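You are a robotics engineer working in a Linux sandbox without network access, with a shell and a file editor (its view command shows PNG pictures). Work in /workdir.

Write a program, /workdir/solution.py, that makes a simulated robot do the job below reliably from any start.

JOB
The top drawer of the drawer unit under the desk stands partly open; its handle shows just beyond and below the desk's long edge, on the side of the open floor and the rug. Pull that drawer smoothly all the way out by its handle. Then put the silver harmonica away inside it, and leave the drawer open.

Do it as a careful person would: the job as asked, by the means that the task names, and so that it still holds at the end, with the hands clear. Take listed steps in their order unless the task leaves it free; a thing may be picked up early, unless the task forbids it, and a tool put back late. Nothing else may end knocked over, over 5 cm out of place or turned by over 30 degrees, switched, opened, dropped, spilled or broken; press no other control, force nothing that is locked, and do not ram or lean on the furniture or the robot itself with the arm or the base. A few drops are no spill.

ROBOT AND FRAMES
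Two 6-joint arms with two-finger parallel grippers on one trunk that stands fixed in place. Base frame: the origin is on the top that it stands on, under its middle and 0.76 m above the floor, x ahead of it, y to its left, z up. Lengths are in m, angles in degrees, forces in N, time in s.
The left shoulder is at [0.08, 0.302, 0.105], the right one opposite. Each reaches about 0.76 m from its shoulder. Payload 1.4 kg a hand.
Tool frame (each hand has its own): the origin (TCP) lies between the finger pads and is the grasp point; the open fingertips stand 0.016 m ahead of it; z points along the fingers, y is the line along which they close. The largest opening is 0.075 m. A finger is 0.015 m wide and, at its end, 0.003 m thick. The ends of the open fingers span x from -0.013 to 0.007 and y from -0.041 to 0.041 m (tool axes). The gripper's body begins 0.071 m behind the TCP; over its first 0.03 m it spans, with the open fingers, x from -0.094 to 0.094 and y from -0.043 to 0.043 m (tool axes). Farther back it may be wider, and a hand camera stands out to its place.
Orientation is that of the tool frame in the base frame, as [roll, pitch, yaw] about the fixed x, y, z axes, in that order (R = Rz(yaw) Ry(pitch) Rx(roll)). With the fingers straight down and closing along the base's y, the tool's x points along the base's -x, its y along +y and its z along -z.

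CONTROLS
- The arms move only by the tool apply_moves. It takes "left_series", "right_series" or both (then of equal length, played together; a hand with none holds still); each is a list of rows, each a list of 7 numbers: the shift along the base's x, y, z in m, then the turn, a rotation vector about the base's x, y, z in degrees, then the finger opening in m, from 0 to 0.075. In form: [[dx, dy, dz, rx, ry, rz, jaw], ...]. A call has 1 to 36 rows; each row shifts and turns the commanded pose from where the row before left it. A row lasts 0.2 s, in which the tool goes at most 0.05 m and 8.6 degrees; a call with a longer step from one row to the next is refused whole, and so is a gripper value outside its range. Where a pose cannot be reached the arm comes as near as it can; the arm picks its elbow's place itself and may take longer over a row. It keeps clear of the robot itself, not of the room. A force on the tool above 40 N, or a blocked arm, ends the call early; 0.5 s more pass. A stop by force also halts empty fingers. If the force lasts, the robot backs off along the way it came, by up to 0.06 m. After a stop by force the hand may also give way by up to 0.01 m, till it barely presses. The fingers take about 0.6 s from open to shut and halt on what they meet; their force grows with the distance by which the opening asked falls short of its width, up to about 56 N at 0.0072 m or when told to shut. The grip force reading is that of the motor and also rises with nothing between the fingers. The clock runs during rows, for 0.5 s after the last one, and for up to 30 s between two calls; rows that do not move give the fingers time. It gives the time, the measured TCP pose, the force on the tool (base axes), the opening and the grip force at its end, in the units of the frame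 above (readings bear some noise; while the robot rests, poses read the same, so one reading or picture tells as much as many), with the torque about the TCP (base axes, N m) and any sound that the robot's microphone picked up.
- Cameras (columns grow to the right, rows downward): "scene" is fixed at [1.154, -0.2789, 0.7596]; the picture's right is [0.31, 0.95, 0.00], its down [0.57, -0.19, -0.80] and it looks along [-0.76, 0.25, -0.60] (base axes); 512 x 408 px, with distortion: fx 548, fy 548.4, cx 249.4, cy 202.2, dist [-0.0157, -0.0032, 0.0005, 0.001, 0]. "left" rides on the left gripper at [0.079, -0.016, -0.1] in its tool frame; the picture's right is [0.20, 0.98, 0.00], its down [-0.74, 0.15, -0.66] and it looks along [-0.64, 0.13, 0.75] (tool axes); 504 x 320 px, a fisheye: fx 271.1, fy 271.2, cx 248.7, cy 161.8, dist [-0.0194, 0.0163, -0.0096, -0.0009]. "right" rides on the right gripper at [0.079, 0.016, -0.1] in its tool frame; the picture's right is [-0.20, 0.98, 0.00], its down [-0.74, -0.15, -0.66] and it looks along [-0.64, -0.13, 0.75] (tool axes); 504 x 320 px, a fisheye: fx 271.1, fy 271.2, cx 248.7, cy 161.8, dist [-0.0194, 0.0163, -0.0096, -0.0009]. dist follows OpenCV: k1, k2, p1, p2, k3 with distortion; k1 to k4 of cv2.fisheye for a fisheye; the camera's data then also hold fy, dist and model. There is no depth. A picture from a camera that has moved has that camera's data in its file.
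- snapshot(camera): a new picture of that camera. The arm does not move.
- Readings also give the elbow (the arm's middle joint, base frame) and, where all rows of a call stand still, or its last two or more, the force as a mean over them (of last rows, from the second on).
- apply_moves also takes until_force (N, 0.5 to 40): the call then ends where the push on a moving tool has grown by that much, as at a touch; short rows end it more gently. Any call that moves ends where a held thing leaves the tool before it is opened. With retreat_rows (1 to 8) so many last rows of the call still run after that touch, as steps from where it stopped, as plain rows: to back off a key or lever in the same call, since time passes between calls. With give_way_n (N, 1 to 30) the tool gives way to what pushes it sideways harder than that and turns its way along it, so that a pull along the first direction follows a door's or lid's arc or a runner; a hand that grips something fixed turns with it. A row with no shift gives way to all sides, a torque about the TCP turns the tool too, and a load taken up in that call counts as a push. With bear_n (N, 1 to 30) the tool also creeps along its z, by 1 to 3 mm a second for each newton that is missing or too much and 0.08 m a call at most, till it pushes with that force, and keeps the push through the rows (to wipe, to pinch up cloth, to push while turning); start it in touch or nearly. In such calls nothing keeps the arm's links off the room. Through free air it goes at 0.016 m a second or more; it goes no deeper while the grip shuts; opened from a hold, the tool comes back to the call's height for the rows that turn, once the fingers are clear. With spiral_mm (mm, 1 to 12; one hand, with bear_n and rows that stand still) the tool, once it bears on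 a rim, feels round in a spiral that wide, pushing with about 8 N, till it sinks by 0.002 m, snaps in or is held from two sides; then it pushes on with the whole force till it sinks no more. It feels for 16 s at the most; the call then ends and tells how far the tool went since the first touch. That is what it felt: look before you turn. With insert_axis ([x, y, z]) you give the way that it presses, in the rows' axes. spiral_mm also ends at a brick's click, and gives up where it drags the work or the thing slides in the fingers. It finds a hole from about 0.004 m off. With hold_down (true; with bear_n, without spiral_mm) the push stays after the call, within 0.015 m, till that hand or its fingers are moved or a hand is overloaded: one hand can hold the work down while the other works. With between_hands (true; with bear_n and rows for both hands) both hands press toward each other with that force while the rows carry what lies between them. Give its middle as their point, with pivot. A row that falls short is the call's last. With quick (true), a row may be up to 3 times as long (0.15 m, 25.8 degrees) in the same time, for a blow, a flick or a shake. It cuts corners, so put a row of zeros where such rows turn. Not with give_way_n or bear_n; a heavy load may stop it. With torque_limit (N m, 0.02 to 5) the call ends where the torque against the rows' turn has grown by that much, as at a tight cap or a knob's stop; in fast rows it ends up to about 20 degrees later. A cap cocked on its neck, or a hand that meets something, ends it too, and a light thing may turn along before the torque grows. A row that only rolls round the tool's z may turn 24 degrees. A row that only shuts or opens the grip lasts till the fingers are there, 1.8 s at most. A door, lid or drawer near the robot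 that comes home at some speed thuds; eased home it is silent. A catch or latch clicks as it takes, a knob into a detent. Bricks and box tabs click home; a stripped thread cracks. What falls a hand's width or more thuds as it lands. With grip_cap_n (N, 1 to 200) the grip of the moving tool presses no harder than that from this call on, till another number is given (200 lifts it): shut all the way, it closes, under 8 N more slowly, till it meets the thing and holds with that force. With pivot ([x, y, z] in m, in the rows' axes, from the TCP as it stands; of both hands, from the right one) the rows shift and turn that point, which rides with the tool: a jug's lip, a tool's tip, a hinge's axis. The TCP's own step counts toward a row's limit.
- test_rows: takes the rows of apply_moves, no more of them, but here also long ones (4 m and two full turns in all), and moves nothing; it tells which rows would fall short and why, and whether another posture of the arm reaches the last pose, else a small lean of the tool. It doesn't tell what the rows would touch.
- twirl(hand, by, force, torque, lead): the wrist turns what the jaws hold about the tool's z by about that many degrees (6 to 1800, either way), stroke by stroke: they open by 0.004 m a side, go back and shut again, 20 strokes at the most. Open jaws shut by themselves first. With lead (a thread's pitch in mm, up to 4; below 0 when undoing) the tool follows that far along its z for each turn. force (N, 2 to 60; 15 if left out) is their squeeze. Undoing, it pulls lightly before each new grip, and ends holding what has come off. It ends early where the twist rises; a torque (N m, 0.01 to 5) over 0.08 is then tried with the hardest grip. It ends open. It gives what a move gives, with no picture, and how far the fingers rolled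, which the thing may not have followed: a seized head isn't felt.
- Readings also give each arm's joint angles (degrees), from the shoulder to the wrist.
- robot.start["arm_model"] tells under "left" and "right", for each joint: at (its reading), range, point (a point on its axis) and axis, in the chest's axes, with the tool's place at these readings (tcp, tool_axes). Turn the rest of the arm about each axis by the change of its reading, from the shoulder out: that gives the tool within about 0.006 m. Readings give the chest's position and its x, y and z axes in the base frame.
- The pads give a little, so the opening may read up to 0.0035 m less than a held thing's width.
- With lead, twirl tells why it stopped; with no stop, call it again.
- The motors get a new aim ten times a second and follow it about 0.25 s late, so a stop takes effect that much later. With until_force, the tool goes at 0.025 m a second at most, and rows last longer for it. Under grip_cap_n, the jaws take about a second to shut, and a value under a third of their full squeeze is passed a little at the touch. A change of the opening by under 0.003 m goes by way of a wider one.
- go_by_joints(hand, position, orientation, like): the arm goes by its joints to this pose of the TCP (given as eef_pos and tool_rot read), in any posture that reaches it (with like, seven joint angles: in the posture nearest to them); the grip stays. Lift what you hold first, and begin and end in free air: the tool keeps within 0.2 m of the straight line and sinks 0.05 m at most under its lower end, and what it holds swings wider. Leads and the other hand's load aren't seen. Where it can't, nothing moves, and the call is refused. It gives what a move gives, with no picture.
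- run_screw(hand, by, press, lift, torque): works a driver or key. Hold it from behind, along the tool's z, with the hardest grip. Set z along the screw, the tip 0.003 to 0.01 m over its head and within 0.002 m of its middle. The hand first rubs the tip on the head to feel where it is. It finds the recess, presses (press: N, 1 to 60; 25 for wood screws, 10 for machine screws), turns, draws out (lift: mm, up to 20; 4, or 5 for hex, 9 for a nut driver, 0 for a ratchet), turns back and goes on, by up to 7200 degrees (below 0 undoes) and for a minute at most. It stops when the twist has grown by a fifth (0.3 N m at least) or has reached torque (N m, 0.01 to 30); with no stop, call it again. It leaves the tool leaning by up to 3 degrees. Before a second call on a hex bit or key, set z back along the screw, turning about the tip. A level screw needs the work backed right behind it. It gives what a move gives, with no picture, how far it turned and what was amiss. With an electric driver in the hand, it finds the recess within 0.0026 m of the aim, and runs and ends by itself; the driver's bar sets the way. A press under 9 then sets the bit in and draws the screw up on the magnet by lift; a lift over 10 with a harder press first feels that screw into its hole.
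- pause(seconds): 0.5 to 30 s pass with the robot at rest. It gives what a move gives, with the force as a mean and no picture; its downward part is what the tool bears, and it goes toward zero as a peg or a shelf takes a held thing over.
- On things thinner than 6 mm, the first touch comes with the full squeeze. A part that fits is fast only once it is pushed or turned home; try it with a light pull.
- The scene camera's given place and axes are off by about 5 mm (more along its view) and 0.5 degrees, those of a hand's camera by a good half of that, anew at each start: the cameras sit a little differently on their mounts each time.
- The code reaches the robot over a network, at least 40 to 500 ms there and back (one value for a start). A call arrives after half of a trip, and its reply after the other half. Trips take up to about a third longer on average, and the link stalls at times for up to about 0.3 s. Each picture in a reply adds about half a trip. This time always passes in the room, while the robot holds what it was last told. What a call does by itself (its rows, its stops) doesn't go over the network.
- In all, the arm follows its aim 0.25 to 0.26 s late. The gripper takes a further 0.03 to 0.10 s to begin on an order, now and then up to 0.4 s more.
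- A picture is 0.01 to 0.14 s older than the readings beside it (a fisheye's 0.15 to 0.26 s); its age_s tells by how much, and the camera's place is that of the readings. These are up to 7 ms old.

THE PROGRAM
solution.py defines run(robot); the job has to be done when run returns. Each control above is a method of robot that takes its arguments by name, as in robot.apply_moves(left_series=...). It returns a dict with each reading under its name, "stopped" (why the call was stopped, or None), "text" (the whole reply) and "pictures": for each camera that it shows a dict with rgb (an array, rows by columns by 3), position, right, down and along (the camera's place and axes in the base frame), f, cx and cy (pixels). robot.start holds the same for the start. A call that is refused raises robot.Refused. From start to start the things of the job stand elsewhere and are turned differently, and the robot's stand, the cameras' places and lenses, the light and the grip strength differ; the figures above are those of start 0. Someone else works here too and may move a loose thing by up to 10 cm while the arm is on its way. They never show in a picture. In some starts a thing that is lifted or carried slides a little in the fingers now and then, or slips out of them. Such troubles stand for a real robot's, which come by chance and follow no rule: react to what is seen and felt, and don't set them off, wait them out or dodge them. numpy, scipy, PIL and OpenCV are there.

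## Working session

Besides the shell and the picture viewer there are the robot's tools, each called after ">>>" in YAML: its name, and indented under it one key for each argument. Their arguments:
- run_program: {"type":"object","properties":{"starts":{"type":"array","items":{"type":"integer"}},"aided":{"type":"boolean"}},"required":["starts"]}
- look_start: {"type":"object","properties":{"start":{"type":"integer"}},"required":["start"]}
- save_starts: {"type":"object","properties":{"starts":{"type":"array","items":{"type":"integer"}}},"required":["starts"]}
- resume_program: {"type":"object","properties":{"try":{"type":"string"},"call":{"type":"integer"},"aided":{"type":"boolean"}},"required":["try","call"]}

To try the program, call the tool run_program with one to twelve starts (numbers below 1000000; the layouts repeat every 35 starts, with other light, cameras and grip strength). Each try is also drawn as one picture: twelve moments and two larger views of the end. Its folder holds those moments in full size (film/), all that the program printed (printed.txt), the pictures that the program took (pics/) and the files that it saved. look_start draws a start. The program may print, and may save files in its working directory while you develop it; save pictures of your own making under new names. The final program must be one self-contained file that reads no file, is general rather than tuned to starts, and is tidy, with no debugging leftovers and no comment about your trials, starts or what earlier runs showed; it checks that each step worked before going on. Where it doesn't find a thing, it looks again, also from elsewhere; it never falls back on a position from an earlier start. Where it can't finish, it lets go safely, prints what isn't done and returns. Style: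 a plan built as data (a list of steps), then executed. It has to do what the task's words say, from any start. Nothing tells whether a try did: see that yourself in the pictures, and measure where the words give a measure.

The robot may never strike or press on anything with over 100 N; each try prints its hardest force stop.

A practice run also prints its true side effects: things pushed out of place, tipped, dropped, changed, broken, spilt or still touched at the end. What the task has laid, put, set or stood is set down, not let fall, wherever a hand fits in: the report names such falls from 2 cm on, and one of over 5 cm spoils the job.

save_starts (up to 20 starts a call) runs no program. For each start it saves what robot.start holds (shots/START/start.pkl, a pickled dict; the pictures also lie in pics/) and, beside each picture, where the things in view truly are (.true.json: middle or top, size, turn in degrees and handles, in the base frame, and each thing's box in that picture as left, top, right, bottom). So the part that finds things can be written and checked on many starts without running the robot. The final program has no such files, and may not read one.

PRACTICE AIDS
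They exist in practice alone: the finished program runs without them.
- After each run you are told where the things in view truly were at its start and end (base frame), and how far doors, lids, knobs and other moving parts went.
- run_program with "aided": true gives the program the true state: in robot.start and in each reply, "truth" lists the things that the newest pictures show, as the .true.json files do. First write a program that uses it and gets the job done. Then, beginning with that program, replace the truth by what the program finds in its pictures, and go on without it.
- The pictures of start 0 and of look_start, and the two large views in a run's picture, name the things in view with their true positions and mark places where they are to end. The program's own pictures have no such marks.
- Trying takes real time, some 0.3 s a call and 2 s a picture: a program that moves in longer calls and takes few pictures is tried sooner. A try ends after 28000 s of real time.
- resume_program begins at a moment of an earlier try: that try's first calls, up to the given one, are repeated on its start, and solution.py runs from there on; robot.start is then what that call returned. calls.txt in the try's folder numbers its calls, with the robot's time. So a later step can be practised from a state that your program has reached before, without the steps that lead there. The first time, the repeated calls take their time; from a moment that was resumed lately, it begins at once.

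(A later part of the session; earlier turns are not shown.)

>>> run_program:
  starts: [5,9,10]
  aided: true

```text
start 5: the program ran to its end; ended at 102 s after 47 calls; force stops 0; side effects: none; picture: runs/008_start5/film.png
truly, at the start (base frame, m): top pedestal drawer middle [0.087, 0.22, -0.257], slid to 0.21 (shut 0.0, open 0.455); harmonica middle [0.019, 0.136, 0.011], turned -124.0 degrees; top pedestal drawer inside top [0.027, 0.22, -0.27], turned 90.0 degrees; forward arrow key middle [0.435, -0.614, 0.009], slid to -0.0 (shut 0.0, open 0.002); down arrow key middle [0.453, -0.613, 0.009], slid to -0.0 (shut 0.0, open 0.002); back arrow key middle [0.471, -0.611, 0.009], slid to -0.0 (shut 0.0, open 0.002); menu key middle [0.49, -0.61, 0.009], slid to -0.0 (shut 0.0, open 0.002); second alt key middle [0.51, -0.608, 0.009], slid to -0.0 (shut 0.0, open 0.002); second shift key middle [0.443, -0.632, 0.01], slid to -0.0 (shut 0.0, open 0.002); up arrow key middle [0.468, -0.63, 0.01], slid to -0.0 (shut 0.0, open 0.002); slash key middle [0.487, -0.628, 0.01], slid to -0.0 (shut 0.0, open 0.002); full stop key middle [0.505, -0.627, 0.01], slid to -0.0 (shut 0.0, open 0.002); comma key middle [0.523, -0.626, 0.01], slid to -0.0 (shut 0.0, open 0.002); space key middle [0.57, -0.604, 0.009], slid to -0.0 (shut 0.0, open 0.002); computer mouse middle [0.303, -0.643, 0.023], turned -172.0 degrees; enter key middle [0.449, -0.65, 0.012], slid to -0.0 (shut 0.0, open 0.002)
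truly, at the end (base frame, m): top pedestal drawer middle [0.332, 0.22, -0.257], slid to 0.455 (shut 0.0, open 0.455); harmonica middle [0.351, 0.288, -0.259], turned -51.0 degrees; top pedestal drawer inside top [0.272, 0.22, -0.27], turned 90.0 degrees; forward arrow key middle [0.435, -0.614, 0.009], slid to -0.0 (shut 0.0, open 0.002); down arrow key middle [0.453, -0.613, 0.009], slid to -0.0 (shut 0.0, open 0.002); back arrow key middle [0.471, -0.611, 0.009], slid to -0.0 (shut 0.0, open 0.002); menu key middle [0.49, -0.61, 0.009], slid to -0.0 (shut 0.0, open 0.002); second alt key middle [0.51, -0.608, 0.009], slid to -0.0 (shut 0.0, open 0.002); second shift key middle [0.443, -0.632, 0.01], slid to -0.0 (shut 0.0, open 0.002); up arrow key middle [0.468, -0.63, 0.01], slid to -0.0 (shut 0.0, open 0.002); slash key middle [0.487, -0.628, 0.01], slid to -0.0 (shut 0.0, open 0.002); full stop key middle [0.505, -0.627, 0.01], slid to -0.0 (shut 0.0, open 0.002); comma key middle [0.523, -0.626, 0.01], slid to -0.0 (shut 0.0, open 0.002); space key middle [0.57, -0.604, 0.009], slid to -0.0 (shut 0.0, open 0.002); computer mouse middle [0.303, -0.643, 0.023], turned -172.0 degrees; enter key middle [0.449, -0.65, 0.012], slid to -0.0 (shut 0.0, open 0.002)
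truly, parts that move: top pedestal drawer slides from 0 (shut) to 455 (open) mm: 210 at the start, 210 to 455 on the way, 455 at the end; forward arrow key slides from 0 (shut) to 2 (open) mm: -0 at the start, -0 to -0 on the way, -0 at the end; down arrow key slides from 0 (shut) to 2 (open) mm: -0 at the start, -0 to -0 on the way, -0 at the end; back arrow key slides from 0 (shut) to 2 (open) mm: -0 at the start, -0 to -0 on the way, -0 at the end; menu key slides from 0 (shut) to 2 (open) mm: -0 at the start, -0 to -0 on the way, -0 at the end; second alt key slides from 0 (shut) to 2 (open) mm: -0 at the start, -0 to -0 on the way, -0 at the end; second shift key slides from 0 (shut) to 2 (open) mm: -0 at the start, -0 to -0 on the way, -0 at the end; up arrow key slides from 0 (shut) to 2 (open) mm: -0 at the start, -0 to -0 on the way, -0 at the end

start 9: the program ran to its end; ended at 27 s after 12 calls; force stops 0; side effects: pedestal drawer3 is still touched; picture: runs/008_start9/film.png
truly, at the start (base frame, m): top pedestal drawer middle [0.137, 0.12, -0.257], slid to 0.21 (shut 0.0, open 0.455); harmonica middle [0.11, 0.131, 0.011], turned 122.0 degrees; top pedestal drawer inside top [0.077, 0.12, -0.27], turned 90.0 degrees; forward arrow key middle [0.485, -0.714, 0.009], slid to -0.0 (shut 0.0, open 0.002); down arrow key middle [0.503, -0.713, 0.009], slid to -0.0 (shut 0.0, open 0.002); drive pedal middle [-0.13, 0.215, 0.018], turned 90.0 degrees; echo pedal middle [-0.13, 0.335, 0.018], turned 90.0 degrees; back arrow key middle [0.521, -0.711, 0.009], slid to -0.0 (shut 0.0, open 0.002)
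truly, at the end (base frame, m): top pedestal drawer middle [0.331, 0.12, -0.257], slid to 0.4042 (shut 0.0, open 0.455); harmonica middle [0.11, 0.131, 0.011], turned 122.0 degrees; top pedestal drawer inside top [0.271, 0.12, -0.27], turned 90.0 degrees; memory stick middle [0.422, 0.207, -0.266], turned 145.0 degrees; sticky notes middle [0.436, 0.02, -0.265], turned 96.0 degrees; coiled cable middle [0.304, 0.067, -0.263], turned 92.0 degrees; block battery middle [0.144, 0.163, -0.245], turned 85.0 degrees; forward arrow key middle [0.485, -0.714, 0.009], slid to -0.0 (shut 0.0, open 0.002); down arrow key middle [0.503, -0.713, 0.009], slid to -0.0 (shut 0.0, open 0.002); back arrow key middle [0.521, -0.711, 0.009], slid to -0.0 (shut 0.0, open 0.002)
truly, parts that move: top pedestal drawer slides from 0 (shut) to 455 (open) mm: 210 at the start, 210 to 404.2 on the way, 404.2 at the end; forward arrow key slides from 0 (shut) to 2 (open) mm: -0 at the start, -0 to -0 on the way, -0 at the end; down arrow key slides from 0 (shut) to 2 (open) mm: -0 at the start, -0 to -0 on the way, -0 at the end; back arrow key slides from 0 (shut) to 2 (open) mm: -0 at the start, -0 to -0 on the way, -0 at the end

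start 10: the program ran to its end; ended at 106 s after 45 calls; force stops 0; side effects: none; picture: runs/008_start10/film.png
truly, at the start (base frame, m): top pedestal drawer middle [0.087, 0.12, -0.257], slid to 0.21 (shut 0.0, open 0.455); harmonica middle [0.03, 0.187, 0.011], turned -91.0 degrees; top pedestal drawer inside top [0.027, 0.12, -0.27], turned 90.0 degrees; forward arrow key middle [0.435, -0.714, 0.009], slid to -0.0 (shut 0.0, open 0.002); down arrow key middle [0.453, -0.713, 0.009], slid to -0.0 (shut 0.0, open 0.002); back arrow key middle [0.471, -0.711, 0.009], slid to -0.0 (shut 0.0, open 0.002); menu key middle [0.49, -0.71, 0.009], slid to -0.0 (shut 0.0, open 0.002); second alt key middle [0.51, -0.708, 0.009], slid to -0.0 (shut 0.0, open 0.002)
truly, at the end (base frame, m): top pedestal drawer middle [0.319, 0.12, -0.257], slid to 0.4415 (shut 0.0, open 0.455); harmonica middle [0.313, 0.195, -0.259], turned 3.0 degrees; top pedestal drawer inside top [0.258, 0.12, -0.27], turned 90.0 degrees; forward arrow key middle [0.435, -0.714, 0.009], slid to -0.0 (shut 0.0, open 0.002); down arrow key middle [0.453, -0.713, 0.009], slid to -0.0 (shut 0.0, open 0.002); back arrow key middle [0.471, -0.711, 0.009], slid to -0.0 (shut 0.0, open 0.002); menu key middle [0.49, -0.71, 0.009], slid to -0.0 (shut 0.0, open 0.002); second alt key middle [0.51, -0.708, 0.009], slid to -0.0 (shut 0.0, open 0.002)
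truly, parts that move: top pedestal drawer slides from 0 (shut) to 455 (open) mm: 210 at the start, 210 to 455 on the way, 441.5 at the end; forward arrow key slides from 0 (shut) to 2 (open) mm: -0 at the start, -0 to -0 on the way, -0 at the end; down arrow key slides from 0 (shut) to 2 (open) mm: -0 at the start, -0 to -0 on the way, -0 at the end; back arrow key slides from 0 (shut) to 2 (open) mm: -0 at the start, -0 to -0 on the way, -0 at the end; menu key slides from 0 (shut) to 2 (open) mm: -0 at the start, -0 to -0 on the way, -0 at the end; second alt key slides from 0 (shut) to 2 (open) mm: -0 at the start, -0 to -0 on the way, -0 at the end; drive gain knob turns from 0 (shut) to 270 (open) degrees: 135 at the start, 135 to 135 on the way, 135 at the end; drive tone knob turns from 0 (shut) to 270 (open) degrees: 135 at the start, 135 to 135 on the way, 135 at the end
```

```bash
cd /workdir; ls; ls dev dev/src runs; wc -l dev/src/*
```

```text
__pycache__
dev
pics
runs
shots
solution.py
start0
dev:
aided1.py
base.py
cam.py
devrun.py
e1.py
e2.py
e3.py
e4.py
kin.py
lib.py
lib2.py
mk.sh
sheet0.png
sheet1.png
sheet2.png
sheet3.png
sheet4.png
src
summ.py
t1.py
t10.py
t11.py
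t12.py
t13.py
t14.py
t15.py
t16.py
t2.py
t3.py
t4.py
t5.py
t6.py
t7.py
t8.py
t9.py
tile.py
v.png

dev/src:
00_head.py
10_geom.py
20_arm.py
30_motion.py
40_camera.py
70_job.py

runs:
003_start0
004_start0
004_start19
005_start19
005_start3
006_start3
007_start2
008_start10
008_start5
008_start9
   30 dev/src/00_head.py
   43 dev/src/10_geom.py
  104 dev/src/20_arm.py
  259 dev/src/30_motion.py
   36 dev/src/40_camera.py
  205 dev/src/70_job.py
  677 total
```

```bash
cd /workdir/dev; cat src/00_head.py src/10_geom.py src/20_arm.py
```

```text
"""Pull the top drawer all the way out by its handle, then put the harmonica away in it.

The scene camera gives rough places and the left hand's camera exact ones. The left arm does the
work; the right one only makes room. Lengths are in m, angles in degrees, forces in N.
"""
from collections import namedtuple

import cv2
import numpy as np
from scipy import ndimage
from scipy.optimize import least_squares, minimize
from scipy.sparse import coo_matrix
from scipy.sparse.csgraph import dijkstra
from scipy.spatial.transform import Rotation as Rot

# The harmonica: length, width, height.
HARMONICA = np.array([0.102, 0.028, 0.021])

# The drawer, measured from the middle of its handle's bar. It slides along the base's x.
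BAR_RADIUS, BAR_HALF, POST_Y = 0.006, 0.083, 0.064
FRONT_X, FRONT_THICK, FRONT_HALF, FRONT_TOP, FRONT_BOTTOM = -0.037, 0.016, 0.205, 0.055, -0.040
INSIDE_X, INSIDE_HALF, FLOOR_Z = -0.068, 0.165, -0.026
DESK_EDGE_X = -0.15                     # the desk's edge is no nearer to the handle before the pull
CLUTTER_HEIGHT = 0.06                   # allowed for whatever else stands on the desk near the trunk


class Trouble(Exception):
    """A step did not work."""


# ---------------------------------------------------------------- geometry

X, Y, Z = np.eye(3)
DOWN = np.diag([-1.0, 1.0, -1.0])       # fingers straight down, closing along the base's y


def turn(axis, degrees):
    """Rotation matrices about a unit axis; the angle may be an array."""
    angle, cross = np.radians(degrees)[..., None, None], np.cross(np.eye(3), axis)
    return np.eye(3) + np.sin(angle) * cross + (1 - np.cos(angle)) * (cross @ cross)


def tool_axes(yaw, lean=0.0, side=0.0):
    """Fingers down, turned by yaw, leaning about the closing line and then sideways."""
    return turn(Z, yaw) @ turn(Y, lean) @ turn(X, side) @ DOWN


def rotation_between(a, b):
    """Rotation vector in degrees (base axes) that takes orientation a to b."""
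    return Rot.from_matrix(b @ np.swapaxes(a, -1, -2)).as_rotvec(degrees=True)


def direction(yaw):
    return np.array([np.cos(np.radians(yaw)), np.sin(np.radians(yaw)), 0.0])


def to_segment(points, a, b):
    d = b - a
    t = np.clip(((points - a) * d).sum(-1) / (d * d).sum(-1), 0, 1)
    return np.linalg.norm(points - a - t[..., None] * d, axis=-1)


def to_column(points, centre, radius, top):
    """Distance to an upright cylinder that stands on the desk."""
    out = np.hypot(points[..., 0] - centre[0], points[..., 1] - centre[1]) - radius
    up = points[..., 2] - top
    return np.hypot(np.maximum(out, 0), np.maximum(up, 0)) + np.minimum(np.maximum(out, up), 0)


def to_box(points, low, high):
    d = np.maximum(np.asarray(low) - points, points - np.asarray(high))
    return np.linalg.norm(np.maximum(d, 0), axis=-1) + np.minimum(d.max(-1), 0)


# ---------------------------------------------------------------- the arm's model

TRUNK_FOOT = [(0.053, 0.052), (0.040, 0.095), (0.026, 0.125)]       # columns: radius, top
MAST = (np.array([0.008, 0.0, 0.1]), np.array([-0.23, 0.0, 0.7]), 0.018)      # ends and radius
ARM_FOOT = np.array([0.037, 0.107, 0.06])       # half sizes of the box that the arm keeps out of, round its foot
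ARM_FOOT_SLACK = 0.004                          # that box is mostly air
FINGER_BALL = 0.0125                            # balls up to this size belong to the fingers


def hand_balls(jaw):
    """Balls (x, y, z, radius in the tool frame) that cover the fingers, the gripper and its camera."""
    finger = [(0.002, 0.002, 0.012, 0.004), (-0.008, 0.002, 0.012, 0.004), (0.001, 0.003, 0.0, 0.006),
              (-0.016, 0.003, 0.0, 0.006), (0.0, 0.005, -0.018, 0.009), (-0.027, 0.005, -0.018, 0.009)]
    finger += [(x, 0.009, -0.038, 0.012) for x in (0.0, -0.022, -0.043)]
    finger += [(x, 0.012, -0.062, 0.015) for x in (0.0, -0.027, -0.054, -0.081)]
    balls = [(x, side * (y + jaw / 2), z, r) for x, y, z, r in finger for side in (-1, 1)]
    balls += [(x, y, -0.083, 0.018) for x in (-0.014, -0.046, -0.078) for y in (-0.04, 0.0, 0.04)]
    balls += [(-0.044, 0.0, z, 0.031) for z in (-0.11, -0.14, -0.17)] + [(-0.08, 0.0, -0.11, 0.02)]
    balls += [(0.0, -0.005, -0.122, 0.013), (0.03, -0.009, -0.118, 0.013), (0.06, -0.013, -0.114, 0.013),
              (0.088, -0.018, -0.111, 0.021)]
    return np.array(balls)


class Arm:
    """Kinematics of one arm for whole arrays of postures."""
    JOINTS = [0, 1, 3, 4, 5, 6]

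    def __init__(self, start, hand):
        model, chest = start['arm_model'][hand], np.array(start['chest position'])
        self.at = np.array(model['at'])[self.JOINTS]
        self.low, self.high = np.array(model['range'])[self.JOINTS].T
        self.points = np.array(model['point'])[self.JOINTS] + chest
        axes = np.array(model['axis'])[self.JOINTS]
        self.axes = axes / np.linalg.norm(axes, axis=1, keepdims=True)
        self.tcp = np.array(model['tcp']) + chest
        self.tool = Rot.from_matrix(np.array(model['tool_axes']).T).as_matrix()

    def forward(self, q):
        """TCP, tool axes, joint points and joint axes."""
        q = np.asarray(q, float)
        R, t = np.broadcast_to(np.eye(3), q.shape[:-1] + (3, 3)), np.zeros(q.shape[:-1] + (3,))
        points, axes = [], []
        for i, (point, axis) in enumerate(zip(self.points, self.axes)):
            points.append(R @ point + t)
            axes.append(R @ axis)
            R = R @ turn(axis, q[..., i] - self.at[i])
            t = points[-1] - R @ point
        return R @ self.tcp + t, R @ self.tool, np.stack(points, -2), np.stack(axes, -2)

    def seed(self, p, R):
        """A posture with the arm turned towards the wrist and the hand rolled about right."""
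        def heading(v):
            return np.degrees(np.arctan2(v[..., 1], v[..., 0]))
        wrist = p + R @ (self.tool.T @ (self.points[5] - self.tcp))
        towards = heading(wrist - self.points[0])
        q = np.tile([0.0, 30.0, 110.0, 40.0, 90.0, 0.0], p.shape[:-1] + (1,))
        q[..., 0] = towards * self.axes[0, 2]
        q[..., 5] = ((heading(R[..., 1]) - 90 - towards + 180) % 360 - 180) * np.sign(self.axes[5, 2])
        return np.clip(q, self.low, self.high)

    def inverse(self, p, R, near=None):
        """Postures for tool poses, and which of them are reached."""
        p = np.asarray(p, float)
        q = self.seed(p, R) if near is None else np.broadcast_to(near, p.shape[:-1] + (6,)).astype(float)
        for _ in range(25):
            tcp, tool, points, axes = self.forward(q)
            miss = np.concatenate([p - tcp, 0.2 * np.radians(rotation_between(tool, R))], -1)
            J = np.concatenate([np.cross(axes, tcp[..., None, :] - points), 0.2 * axes], -1)
            step = np.degrees(np.linalg.solve(J @ np.swapaxes(J, -1, -2) + 2e-5 * np.eye(6), J @ miss[..., None])[..., 0])
            if np.abs(step).max() < 0.01:
                break
            q = q + step * np.minimum(1, 25 / (np.abs(step).max(-1, keepdims=True) + 1e-9))
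        reached = (np.linalg.norm(miss, axis=-1) < 5e-4) & (self.margin(q) > 0)
        return q, reached

    def margin(self, q):
        """Degrees to the nearest joint limit."""
        return np.minimum(q - self.low, self.high - q).min(-1)

    def balls(self, q, local):
        """Centres and radii of the hand's balls and the wrist's, with the joint points and axes."""
        tcp, tool, points, axes = self.forward(q)
        hand = tcp[..., None, :] + local[:, :3] @ np.swapaxes(tool, -1, -2)
        pitch, motor, across = points[..., 3, :], points[..., 4, :], axes[..., 3, :]
        out = axes[..., 4, :] * np.sign(self.axes[4] @ (self.points[4] - self.points[3]))
        wrist = np.stack([motor + 0.008 * out, motor + 0.034 * out, (motor + pitch) / 2 + 0.02 * out,
                          pitch + 0.014 * across, pitch - 0.014 * across], -2)
        radii = np.r_[local[:, 3], 0.035, 0.036, 0.03, 0.037, 0.037]
        return np.concatenate([hand, wrist], -2), radii, points, axes

    def clearance(self, q, local, room, at_work=False):
        """Least gap to the robot's own body and to the room. At work the fingers may reach the surface."""
        centres, radii, points, axes = self.balls(q, local)
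        shoulder, elbow, across = points[..., 1:2, :], points[..., 2:3, :], axes[..., 1:2, :]
        foot = self.points[0] * [1, 1, 0]
        gaps = [to_column(centres, (0, 0), r, top) for r, top in TRUNK_FOOT]
        gaps += [to_segment(centres, *MAST[:2]) - MAST[2],
                 to_segment(centres, shoulder - 0.014 * across, shoulder + 0.014 * across) - 0.043,
                 to_segment(centres, shoulder, elbow) - 0.03,
                 to_box(centres, foot - ARM_FOOT, foot + ARM_FOOT) + ARM_FOOT_SLACK,
                 room.distance(centres, surfaces=(radii > FINGER_BALL) | (not at_work))]
        return (np.min(gaps, 0) - radii).min(-1)
```

```bash
cd /workdir/dev; cat src/30_motion.py src/40_camera.py
```

```text
# ---------------------------------------------------------------- moving a hand

class Hand:
    """One arm of the robot. Free moves start from the measured pose, so errors do not add up."""

    def __init__(self, robot, side):
        self.robot, self.side, self.reading = robot, side, robot.start
        self.arm = Arm(robot.start, side)
        self.jaw = min(self.width, 0.075)

    @property
    def position(self):
        return np.array(self.reading[self.side + '_eef_pos'])

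    @property
    def axes(self):
        return Rot.from_euler('xyz', self.reading[self.side + '_tool_rot'], degrees=True).as_matrix()

    @property
    def posture(self):
        return np.array(self.reading[self.side + '_joint angles'])[Arm.JOINTS]

    @property
    def width(self):
        return self.reading[self.side + '_grip_width']

    def rows(self, positions, axes):
        """Rows that lead through a list of poses."""
        steps = np.c_[np.diff(positions, axis=0), rotation_between(axes[:-1], axes[1:])]
        return np.c_[steps, np.full(len(steps), self.jaw)]

    def batches(self, rows):
        return [{self.side + '_series': part.tolist()} for part in np.array_split(rows, -(-len(rows) // 36))]

    def play(self, rows, **options):
        """Runs rows; tells why they were stopped, or None."""
        for batch in self.batches(rows):
            self.reading = self.robot.apply_moves(**batch, **options)
            if self.reading['stopped']:
                return self.reading['stopped']
        return None

    def line(self, shift, spin, step):
        """Rows for a straight move that starts and ends gently."""
        shift, spin = np.asarray(shift, float), np.asarray(spin, float)
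        share = eased(max(np.linalg.norm(shift) / step, np.linalg.norm(spin) / min(7.0, 300 * step)))
        return np.c_[np.diff(share)[:, None] * np.r_[shift, spin], np.full(len(share) - 1, self.jaw)]

    def shift(self, shift, spin=(0, 0, 0), step=0.015, **options):
        """Moves the commanded pose by this much, whatever the hand bears against."""
        return self.play(self.line(shift, spin, step), **options)

    def move(self, position, axes=None, step=0.015):
        """Goes straight to a pose through free air."""
        axes = self.axes if axes is None else axes
        for _ in range(3):
            stopped = self.shift(position - self.position, rotation_between(self.axes, axes), step)
            if stopped:
                raise Trouble(f'the {self.side} arm was stopped ({stopped})')
            if np.linalg.norm(position - self.position) < 0.005:
                return
        if np.linalg.norm(position - self.position) > 0.012:
            raise Trouble(f'the {self.side} arm did not get to where it should')

    def set_jaw(self, width, force=None):
        self.jaw = width
        self.play(np.array([[0, 0, 0, 0, 0, 0, width]] * 3), **({'grip_cap_n': force} if force else {}))

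    def look(self):
        return Camera(self.robot.snapshot(camera=self.side)['pictures'][self.side])

    def route_rows(self, route, step):
        """Rows along a chain of postures."""
        fine = np.vstack([np.linspace(a, b, 40, endpoint=False) for a, b in zip(route, route[1:])] + [route[-1]])
        tcp, tool, _, _ = self.arm.forward(fine)
        effort = np.maximum(np.linalg.norm(np.diff(tcp, axis=0), axis=1) / step,
                            np.linalg.norm(rotation_between(tool[:-1], tool[1:]), axis=1) / min(7.0, 300 * step))
        done = np.r_[0, np.cumsum(effort + 1e-9)]
        at = eased(done[-1]) * done[-1]
        tcp, tool, _, _ = self.arm.forward(np.stack([np.interp(at, done, joint) for joint in fine.T], -1))
        return self.rows(tcp, tool)

    def allows(self, rows):
        """Whether the robot's own check lets the arm follow these rows."""
        if len(rows) > 36:
            groups = np.array_split(rows, 36)
            spins = [Rot.from_rotvec(group[:, 3:6], degrees=True) for group in groups]
            rows = np.array([[*group[:, :3].sum(0), *chained(spin).as_rotvec(degrees=True), group[-1, 6]]
                             for group, spin in zip(groups, spins)])
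        return 'fall short' not in self.robot.test_rows(**self.batches(rows)[0])['text']

    def travel(self, position, axes, room, balls=None, posture=None, step=0.02):
        """Goes to a pose round the robot's body and what is known of the room."""
        if posture is None:
            posture, reached = self.arm.inverse(position, axes)
            if not reached:
                raise Trouble('a pose is out of reach')
        balls = hand_balls(self.jaw) if balls is None else balls
        for route in routes(self.arm, self.posture, posture, balls, room):
            rows = self.route_rows(route, step)
            if self.allows(rows):
                stopped = self.play(rows)
                if stopped:
                    raise Trouble(f'the {self.side} arm was stopped ({stopped})')
                if np.linalg.norm(position - self.position) > 0.005:
                    self.move(position, axes)
                return
        raise Trouble('there is no clear way for the arm')


def eased(rows):
    """Shares of a move after each row: soft start, the full rate in the middle, soft end."""
    count = int(np.ceil(rows)) + 2
    rate = np.minimum(1, np.minimum(np.arange(count) + 1, count - np.arange(count)) / 3)
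    return np.r_[0, np.cumsum(rate)] / rate.sum() if count > 4 else np.linspace(0, 1, count + 1)


def chained(turns):
    total = Rot.identity()
    for one in turns:
        total = one * total
    return total


# ---------------------------------------------------------------- planning

class Room:
    """What the left arm has to keep clear of."""
    CELL, CORNER, SIZE = 0.004, np.array([-0.32, -0.2]), (140, 190)

    def __init__(self, handle):
        self.desk_edge = handle[0] + DESK_EDGE_X
        self.handle = np.array(handle)
        self.set_clutter(np.zeros(self.SIZE, bool))

    @classmethod
    def cells(cls):
        return cls.CORNER + cls.CELL * np.moveaxis(np.indices(cls.SIZE), 0, -1)

    def set_clutter(self, taken):
        taken = taken.copy()
        taken[0] = taken[:, 0] = taken[:, -1] = True
        self.clutter = ndimage.distance_transform_edt(~taken) * self.CELL

    def distance(self, points, surfaces):
        desk = to_box(points, (-2, -2, -0.05), (self.desk_edge, 2, 0.0))
        drawer = to_box(points, self.handle + (-1, -FRONT_HALF, -1), self.handle + (0, FRONT_HALF, FRONT_TOP))
        cell = np.clip(np.rint((points[..., :2] - self.CORNER) / self.CELL).astype(int), 0, np.array(self.SIZE) - 1)
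        clutter = np.hypot(self.clutter[cell[..., 0], cell[..., 1]], np.maximum(points[..., 2] - CLUTTER_HEIGHT, 0))
        return np.minimum(np.where(surfaces, np.minimum(desk, drawer), 1.0), clutter)


def routes(arm, start, goal, balls, room):
    """Chains of postures from start to goal: the direct one if it is roomy, then those of random road maps."""
    wanted = 0.022
    least = min(0.008, arm.clearance(np.array([start, goal]), balls, room).min() - 0.003)
    scale = np.array([1, 1, 1, 0.8, 0.7, 0.45])

    def cost(a, b, checks):
        q = a[:, None] + np.linspace(0, 1, checks)[:, None] * (b - a)[:, None]
        gap = arm.clearance(q, balls, room)
        tcp, tool, _, _ = arm.forward(q)
        burden = (np.maximum(wanted - gap, 0) / 0.004) ** 2 + 3 * (1 + tool[..., 2, 2]) + 5 * np.maximum(tcp[..., 2], 0)
        length = np.linalg.norm((b - a) * scale, axis=1) + 1e-3
        return np.where(gap.min(1) > least, length * (1 + burden.mean(1)), np.inf), gap.min(1)

    def cheapest(nodes, i, j, checks):
        """Cheapest chain from the first node to the last over the edges i-j."""
        parts = np.array_split(np.arange(len(i)), 1 + len(i) * checks // 8000)
        weights = np.concatenate([cost(nodes[i[part]], nodes[j[part]], checks)[0] for part in parts])
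        free = np.isfinite(weights)
        graph = coo_matrix((weights[free] + 1, (i[free], j[free])), (len(nodes),) * 2)
        before = dijkstra(graph, False, len(nodes) - 1, return_predecessors=True)[1]
        chain = [0]
        while before[chain[-1]] >= 0:
            chain.append(before[chain[-1]])
        return nodes[chain] if len(chain) > 1 else None

    if cost(start[None], goal[None], 60)[1][0] > wanted:
        yield [start, goal]
    rng = np.random.default_rng(0)
    spread = np.array([10, 8, 8, 10, 12, 22])
    for _ in range(4):
        along = np.clip(rng.uniform(-0.3, 1.3, (2500, 1)), 0, 1)
        nodes = start + along * (goal - start) + rng.normal(0, spread, (2500, 6)) * rng.uniform(0.4, 2, (2500, 1))
        nodes = nodes[arm.margin(nodes) > 3]
        nodes = np.vstack([start, nodes[arm.clearance(nodes, balls, room) > least + 0.005][:600], goal])
        near = np.argsort(np.linalg.norm((nodes[:, None] - nodes) * scale, axis=-1), axis=1)[:, 1:11]
        pairs = np.unique(np.sort(np.c_[np.repeat(np.arange(len(nodes)), near.shape[1]), near.ravel()], axis=1), axis=0)
        chain = cheapest(nodes, *pairs.T, 8)
        if chain is not None:
            chain = np.vstack([np.linspace(a, b, 2, endpoint=False) for a, b in zip(chain, chain[1:])] + [goal])
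            chain = cheapest(chain, *np.triu_indices(len(chain), 1), 40)
        if chain is not None:
            yield list(chain)


# A way to take the harmonica: turned half round or not, askew, leaning, tipped sideways, off its
# middle; and the way back from it, as a lean from straight up.
Grasp = namedtuple('Grasp', 'flip skew lean side offset back')
HOVER = 0.06
TIP_HEIGHT = 0.003


def grasp_pose(grasp, place, yaw):
    """TCP and tool axes for a harmonica that lies at place (on its surface); fields may be arrays."""
    axes = tool_axes(yaw + grasp.flip + grasp.skew, grasp.lean, grasp.side)
    between_tips = place + np.multiply.outer(grasp.offset, direction(yaw))
    tcp = between_tips - axes @ np.array([-0.003, 0, 0.012])
    lowest = (axes[..., 2, :] @ np.array([[0.007, 0, 0.016], [-0.013, 0, 0.016]]).T).min(-1)
    tcp[..., 2] = place[2] + TIP_HEIGHT - lowest
    return tcp, axes


def way_back(grasp, yaw):
    return -tool_axes(yaw + grasp.flip + grasp.skew, grasp.back)[..., 2]


def opening(grasp):
    return 0.058 + 0.0005 * np.abs(grasp.skew)


def awkwardness(grasp):
    return (grasp.skew / 9) ** 2 + (grasp.side / 7) ** 2 + (grasp.lean / 28) ** 2 + (grasp.offset / 0.016) ** 2


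def grasp_gaps(arm, grasp, place, yaw, room, balls):
    """Least clearance on the way down for each grasp (negative where it is out of reach), and the upper postures."""
    tcp, axes = grasp_pose(grasp, place, yaw)
    gap, q = np.full(len(tcp), np.inf), None
    for height in (0, HOVER / 2, HOVER):
        q, reached = arm.inverse(tcp + height * way_back(grasp, yaw), axes, q)
        usable = reached & (arm.margin(q) > 3) & (q[:, 2] > 25)
        gap = np.minimum(gap, np.where(usable, arm.clearance(q, balls, room, at_work=True), -1))
    return gap, q


def grasp_cost(grasp, gap):
    return awkwardness(grasp) + np.where(gap > 0.004, (np.maximum(0.026 - gap, 0) / 0.0045) ** 2, np.inf)


def ranked_grasps(arm, place, yaw, room, count=8):
    """The best grasps, each with its cost."""
    table = np.reshape(np.meshgrid((0, 180), (-32, -24, -16, -8, 0, 8, 16, 24, 32), (-35, -24, -12, 0, 12, 22, 32),
                                   (-7, 0, 7), (-0.03, -0.02, -0.01, 0, 0.01, 0.02, 0.03), 0), (6, -1))
    q, reached = arm.inverse(*grasp_pose(Grasp(*table), place, yaw))
    table, q = table[:, reached], q[reached]
    rough = grasp_cost(Grasp(*table), arm.clearance(q, hand_balls(0.06), room, at_work=True))
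    table = np.repeat(table[:, np.argsort(rough)[:120]], 3, axis=1)
    table[5] = table[2] / 2 + np.tile((0, -20, 20), table.shape[1] // 3)
    costs = np.full(table.shape[1], np.inf)
    for skew in np.unique(np.abs(table[1])):
        some = np.abs(table[1]) == skew
        grasps = Grasp(*table[:, some])
        gap, _ = grasp_gaps(arm, grasps, place, yaw, room, hand_balls(opening(grasps)[0]))
        costs[some] = grasp_cost(grasps, gap) + (grasps.back / 40) ** 2
    return [(Grasp(*table[:, i]), costs[i]) for i in np.argsort(costs)[:count] if np.isfinite(costs[i])]


# ---------------------------------------------------------------- cameras

class Camera:
    """A picture with the place and lens that took it."""

    def __init__(self, picture):
        self.rgb = picture['rgb']
        self.position = np.array(picture['position'], float)
        self.axes = Rot.from_matrix(np.array([picture[k] for k in ('right', 'down', 'along')], float).T).as_matrix()
        self.focal = np.array([picture['f'], picture.get('fy', picture['f'])])
        self.centre = np.array([picture['cx'], picture['cy']])
        self.dist = np.array(picture['dist'], float)
        self.fisheye = picture['model'] == 'fisheye'

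    def project(self, points):
        x, y, z = np.moveaxis((np.asarray(points, float) - self.position) @ self.axes, -1, 0)
        k = self.dist
        if self.fisheye:
            r = np.hypot(x, y) + 1e-12
            angle = np.minimum(np.arctan2(r, z), 1.3)
            gain = angle * np.polyval([*k[::-1], 1], angle ** 2) / r
            u, v = x * gain, y * gain
        else:
            x, y = np.clip(np.array([x, y]) / np.maximum(z, 1e-3), -1.2, 1.2)
            rr = x * x + y * y
            gain = 1 + rr * (k[0] + rr * (k[1] + rr * k[4]))
            u = x * gain + 2 * k[2] * x * y + k[3] * (rr + 2 * x * x)
            v = y * gain + k[2] * (rr + 2 * y * y) + 2 * k[3] * x * y
        return np.stack([u, v], -1) * self.focal + self.centre

    def sample(self, image, points):
        """The image's values at these places, NaN outside the picture."""
        uv = self.project(points)
        return ndimage.map_coordinates(image, [uv[..., 1], uv[..., 0]], order=1, cval=np.nan)
```

```bash
cd /workdir/dev; cat src/70_job.py devrun.py aided1.py mk.sh lib2.py
```

```text
# ---------------------------------------------------------------- the job

BAR_DEPTH = 0.005               # the bar is held this far ahead of the TCP
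ROOMY_SPOT = np.array([0.035, 0.118, 0.0])      # midway between the trunk and the left arm's foot
ASIDE = np.array([0.25, 0.5, 0.13])             # where the left hand hides nothing from the scene camera


def pulling_axes(tilt):
    """Fingers down and closing along x, their tips tilted away from the robot."""
    return turn(Y, -tilt) @ tool_axes(90.0)


class Job:
    def __init__(self, robot):
        self.robot = robot
        self.left, self.right = Hand(robot, 'left'), Hand(robot, 'right')
        self.room = None
        self.at_stop = False
        self.place = self.yaw = self.grasp = None

    def scene(self):
        return Camera(self.robot.snapshot(camera='scene')['pictures']['scene'])

    # ------------------------------------------------------------ the drawer

    def make_room(self):
        """Takes the right hand to its own side."""
        own_side = self.right.arm.points[0] * [1, 1, 0] + (0.32, 0, 0.14)
        if self.right.position[1] > own_side[1] + 0.06:
            self.right.move(own_side, DOWN, step=0.03)

    def find_handle(self):
        self.room = Room(self.see_handle())

    def hold_on_bar(self):
        """The place on the bar that lets the arm reach farthest, well between the posts."""
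        return self.room.handle + Y * np.clip(self.left.arm.points[0, 1] - 0.044 - self.room.handle[1], -0.025, 0.025)

    def grip_handle(self):
        hand, axes = self.left, pulling_axes(-8.0)
        hand.set_jaw(0.034)
        hand.travel(self.hold_on_bar() - 0.11 * axes[:, 2], axes, self.room, step=0.03)
        for distance in (0.06, 0.03, BAR_DEPTH):
            self.room.handle = self.see_handle_close()
            target = self.hold_on_bar() - distance * axes[:, 2]
            if distance > BAR_DEPTH:
                hand.move(target, axes, step=0.012)
            elif hand.shift(target - hand.position, step=0.005, until_force=14):
                raise Trouble('the fingers met something on the way to the handle')
        hand.set_jaw(0.0, force=22)
        if not 0.007 < hand.width < 0.02:
            raise Trouble('the fingers did not close on the handle')

    def draw(self, start, tilt, most_tilt, distance):
        """One even pull along x from the commanded pose (start, tilt), as far as the arm reaches.

        Returns the commanded way and tilt at its end, and whether a force ended it."""
        hand = self.left
        way, tilts = np.meshgrid(np.arange(0.0, distance, 0.002), np.arange(tilt, most_tilt + 0.01, 0.5), indexing='ij')
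        way, tilts = way.ravel(), tilts.ravel()
        q, reached = hand.arm.inverse(start + way[:, None] * X, pulling_axes(tilts))
        reached &= q[:, 2] > 23
        if not reached.any():
            return 0.0, tilt, False
        end = np.flatnonzero(reached & (way == way[reached].max()))[0]
        rows = hand.line(way[end] * X, (tilt - tilts[end]) * Y, max(0.005, way[end] / 32))
        return way[end], tilts[end], bool(hand.play(rows, until_force=16))

    def pull_to_stop(self, tilt, most_tilt, distance):
        """Pulls as far as the hold allows and tries a little more; tells whether the drawer's stop was felt."""
        hand, start = self.left, self.left.position
        way, tilt, stopped = self.draw(start, tilt, most_tilt, distance)
        if stopped:
            way, tilt = hand.position[0] - start[0], self.tilt()
            way, tilt, _ = np.array(self.draw(start + way * X, tilt, most_tilt, 0.026)) + (way, 0, 0)
        before = hand.position[0]
        more, tilt, _ = self.draw(start + way * X, tilt, most_tilt + 3.5, 0.015)
        levering = abs(hand.reading['left_wrist_torque'][1]) > 0.8
        at_stop = more > 0.009 and hand.position[0] - before < 0.35 * more and not levering
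        self.note('pull', start, way, more, tilt, 'got', before - start[0], hand.position[0] - before, self.tilt(), stopped, hand.reading['left_wrist_torque'], at_stop)
        lag = start[0] + way + more - hand.position[0]
        hand.shift(-max(lag - 0.008, 0) * X, max(tilt - self.tilt() - 2, 0) * Y, step=0.008)
        return at_stop

    def tilt(self):
        return np.degrees(np.arcsin(self.left.axes[0, 2]))

    def pull_drawer(self):
        hand = self.left
        offset = self.room.handle[0] - hand.position[0]
        self.at_stop = self.pull_to_stop(-8.0, 6.0, 0.4)
        held = hand.width > 0.007
        self.room.handle[0] = hand.position[0] + offset
        hand.set_jaw(0.021)
        hand.shift(0.1 * Z, step=0.012)
        if not held:
            raise Trouble('the handle slipped out of the fingers')

    def finish_pull(self):
        """Beyond the reach of the grip, the outer finger of the open hand hooks behind the bar."""
        if self.at_stop:
            return
        hand, axes = self.left, pulling_axes(0.0)
        behind = FRONT_X / 2 - 0.002 - 0.075 / 2
        hand.set_jaw(0.075)
        hand.move(self.hold_on_bar() + (behind, 0, 0.095), axes)
        for height in (0.045, 0.006):
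            self.room.handle = self.see_handle_close()
            target = self.hold_on_bar() + (behind, 0, height)
            if hand.shift(target - hand.position, step=0.006, until_force=14):
                raise Trouble('the fingers met something on the way behind the handle')
        self.at_stop = self.pull_to_stop(0.0, 7.0, 0.14)
        self.room.handle[0] = hand.position[0] + 0.075 / 2 + 0.004 + BAR_RADIUS
        hand.shift(-0.016 * X, 2 * Y, step=0.008)
        hand.shift(0.1 * Z, step=0.012)
        if not self.at_stop:
            raise Trouble("the drawer's stop was not felt")

    # ------------------------------------------------------------ the harmonica

    def step_aside(self):
        self.left.travel(ASIDE, tool_axes(50.0), self.room, step=0.035)

    def find_harmonica(self):
        self.step_aside()
        self.place, self.yaw = self.see_harmonica()

    def hover(self):
        """Goes over the harmonica with the best grasp that the robot's own check allows."""
        hand = self.left
        for grasp, cost in ranked_grasps(hand.arm, self.place, self.yaw, self.room):
            tcp, axes = grasp_pose(grasp, self.place, self.yaw)
            back = HOVER * way_back(grasp, self.yaw)
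            hand.set_jaw(opening(grasp))
            hand.travel(tcp + back, axes, self.room)
            self.note('grasp', np.array(grasp), cost)
            if hand.allows(hand.line(-back, (0, 0, 0), 0.01)):
                self.grasp = grasp
                return
        raise Trouble('the harmonica cannot be reached where it lies')

    def touch_down(self, target, beyond):
        """Lowers the hand to a target and up to so much beyond, until it touches; then takes the push away."""
        hand = self.left
        goal = target - beyond * Z
        stopped = hand.shift(goal - hand.position, step=0.004, until_force=8)
        self.note('touch', stopped, hand.position - target, hand.reading['left_wrist_force'])
        if not stopped:
            hand.shift(max(hand.position[2] - goal[2], 0) * Z, step=0.004)
        return stopped

    def pick(self):
        hand = self.left
        self.hover()
        self.place, self.yaw = self.see_harmonica_close()
        tcp, axes = grasp_pose(self.grasp, self.place, self.yaw)
        back = way_back(self.grasp, self.yaw)
        hand.move(tcp + 0.028 * back, axes, step=0.008)
        hand.look()
        self.touch_down(tcp, 0.009)
        hand.shift(0.002 * Z)
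        hand.look()
        hand.set_jaw(0.0, force=35)
        self.note('width', hand.width, hand.position - tcp)
        hand.look()
        self.grasp = self.grasp._replace(skew=0.0)
        hand.shift(0.05 * back, step=0.008)
        self.note('width', hand.width)
        hand.look()
        if not self.holding():
            raise Trouble('the harmonica is not in the fingers')

    def holding(self):
        return 0.018 < self.left.width < 0.045

    def loaded_balls(self):
        """The hand's balls and those of the harmonica in it."""
        tcp, axes = grasp_pose(self.grasp, np.zeros(3), 0.0)
        along = np.linspace(-0.04, 0.04, 5)[:, None] * X + HARMONICA[2] / 2 * Z
        return np.vstack([hand_balls(HARMONICA[1]), np.c_[(along - tcp) @ axes, np.full(5, 0.012)]])

    def put_away(self):
        hand, balls = self.left, self.loaded_balls()
        spot = self.room.handle + (-0.235, 0.075, FLOOR_Z)
        yaws = np.arange(0.0, 360, 10)
        poses = [grasp_pose(self.grasp, spot, yaw) for yaw in yaws]
        tcp, axes = (np.array(part) for part in zip(*poses))
        q, reached = hand.arm.inverse(tcp, axes)
        high, reached_high = hand.arm.inverse(tcp * [1, 1, 0] + 0.06 * Z, axes)
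        cost = np.where(reached & reached_high, np.abs(high - hand.posture)[:, 5] + 5 * np.maximum(20 - hand.arm.margin(q), 0), np.inf)
        best = np.argmin(cost)
        hand.travel(tcp[best] * [1, 1, 0] + 0.06 * Z, axes[best], self.room, balls, step=0.015)
        self.note('width', hand.width)
        hand.move(tcp[best] + 0.1 * Z, axes[best], step=0.02)
        hand.look()
        hand.move(tcp[best] + 0.02 * Z, axes[best], step=0.015)
        self.note('width', hand.width)
        self.touch_down(tcp[best], 0.012)
        hand.set_jaw(0.05)
        hand.shift(0.13 * Z)
        hand.look()
        self.step_aside()
        self.scene()


import pickle, traceback
np.set_printoptions(precision=4,suppress=True,linewidth=200)
class Spy:
    def __init__(s,robot):
        s.r=robot; s.start=robot.start; s.Refused=robot.Refused; s.last=robot.start; s.n=0; s.tag='start'; s.truth={}; s.keep(robot.start)
    def keep(s,r):
        for t in r.get('truth',[]): s.truth[t['name']]=t
    def log(s,*a): open('log.txt','a').write(' '.join(str(round(float(x),4)) if isinstance(x,float) else str(x) for x in a)+'\n')
    def snapshot(s,camera):
        s.n+=1; r=s.r.snapshot(camera=camera); s.keep(r)
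        pickle.dump(dict(tag=s.tag,cam=camera,pic=r['pictures'][camera],reading={k:v for k,v in s.last.items() if k not in('pictures','text','truth')},truth=dict(s.truth),seen=[t['name'] for t in r.get('truth',[])]),open(f's{s.n:03d}_{camera}.pkl','wb'))
        return r
    def apply_moves(s,**k):
        s.n+=1; r=s.r.apply_moves(**k); s.last=r; s.keep(r); h='left' if 'left_series' in k else 'right'
        rows=np.array(k[h+'_series'])
        open('moves.txt','a').write(f"{s.n} {s.tag} {h} t={r['time']} n={len(rows)} d={rows[:,:3].sum(0)} p={r[h+'_eef_pos']} F={r[h+'_wrist_force']} T={r[h+'_wrist_torque']} w={r[h+'_grip_width']} g={r[h+'_grip_force']} q={r[h+'_joint angles']} {r['stopped']} {[ (x,r[x]) for x in r if x not in s.start and 'allow' not in x]}\n")
        if r['stopped']: s.log('  STOP',s.n,r['stopped'])
        return r
    def test_rows(s,**k):
        s.n+=1; r=s.r.test_rows(**k)
        if 'fall short' in r['text']: s.log('  TEST',r['text'][:30],r['text'][r['text'].find('('):][:110])
        return r
    def pause(s,**k):
        s.n+=1; r=s.r.pause(**k); s.last=r; return r
class TJob(Job):
    def note(s,*a): s.robot.log(' ',*a)
    def see_handle(s): s.scene(); return np.array(s.robot.truth['top pedestal drawer']['handles'][0])
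    def see_handle_close(s): s.left.look(); return np.array(s.robot.truth['top pedestal drawer']['handles'][0])
    def th(s):
        h=s.robot.truth['harmonica']; return np.array(h['centre'])-[0,0,0.0105],h['yaw']
    def see_harmonica(s): s.scene(); return s.th()
    def see_harmonica_close(s): s.left.look(); return s.th()
def run(robot):
    spy=Spy(robot); job=TJob(spy)
    for f in 'make_room find_handle grip_handle pull_drawer finish_pull find_harmonica pick put_away'.split():
        spy.tag=f; spy.log(f,spy.n)
        try: getattr(job,f)()
        except Exception: spy.log(traceback.format_exc()[-500:]); break
cd /workdir; (cat dev/src/*.py; for f in "$@"; do cat dev/$f; done) > solution.py; python3 -m py_compile solution.py
import sys,json,glob,pickle,time,numpy as np,cv2
from scipy.spatial.transform import Rotation as Rot
from scipy import ndimage
np.set_printoptions(precision=4,suppress=True,linewidth=170)
for f in sorted(glob.glob('/workdir/dev/src/*.py')): exec(compile(open(f).read(),f,'exec'))
if 'Camera' not in globals(): exec(open('/workdir/dev/cam.py').read())
from tile import tile
def start(s): return pickle.load(open(f'/workdir/shots/{s}/start.pkl','rb'))
def truth(s): return {t['name']:t for t in json.load(open(f'/workdir/shots/{s}/pics/000_scene.true.json'))['things']}
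def gam(im,g=0.6): return (255*(im[:,:,::-1]/255)**g).astype(np.uint8).copy()
```

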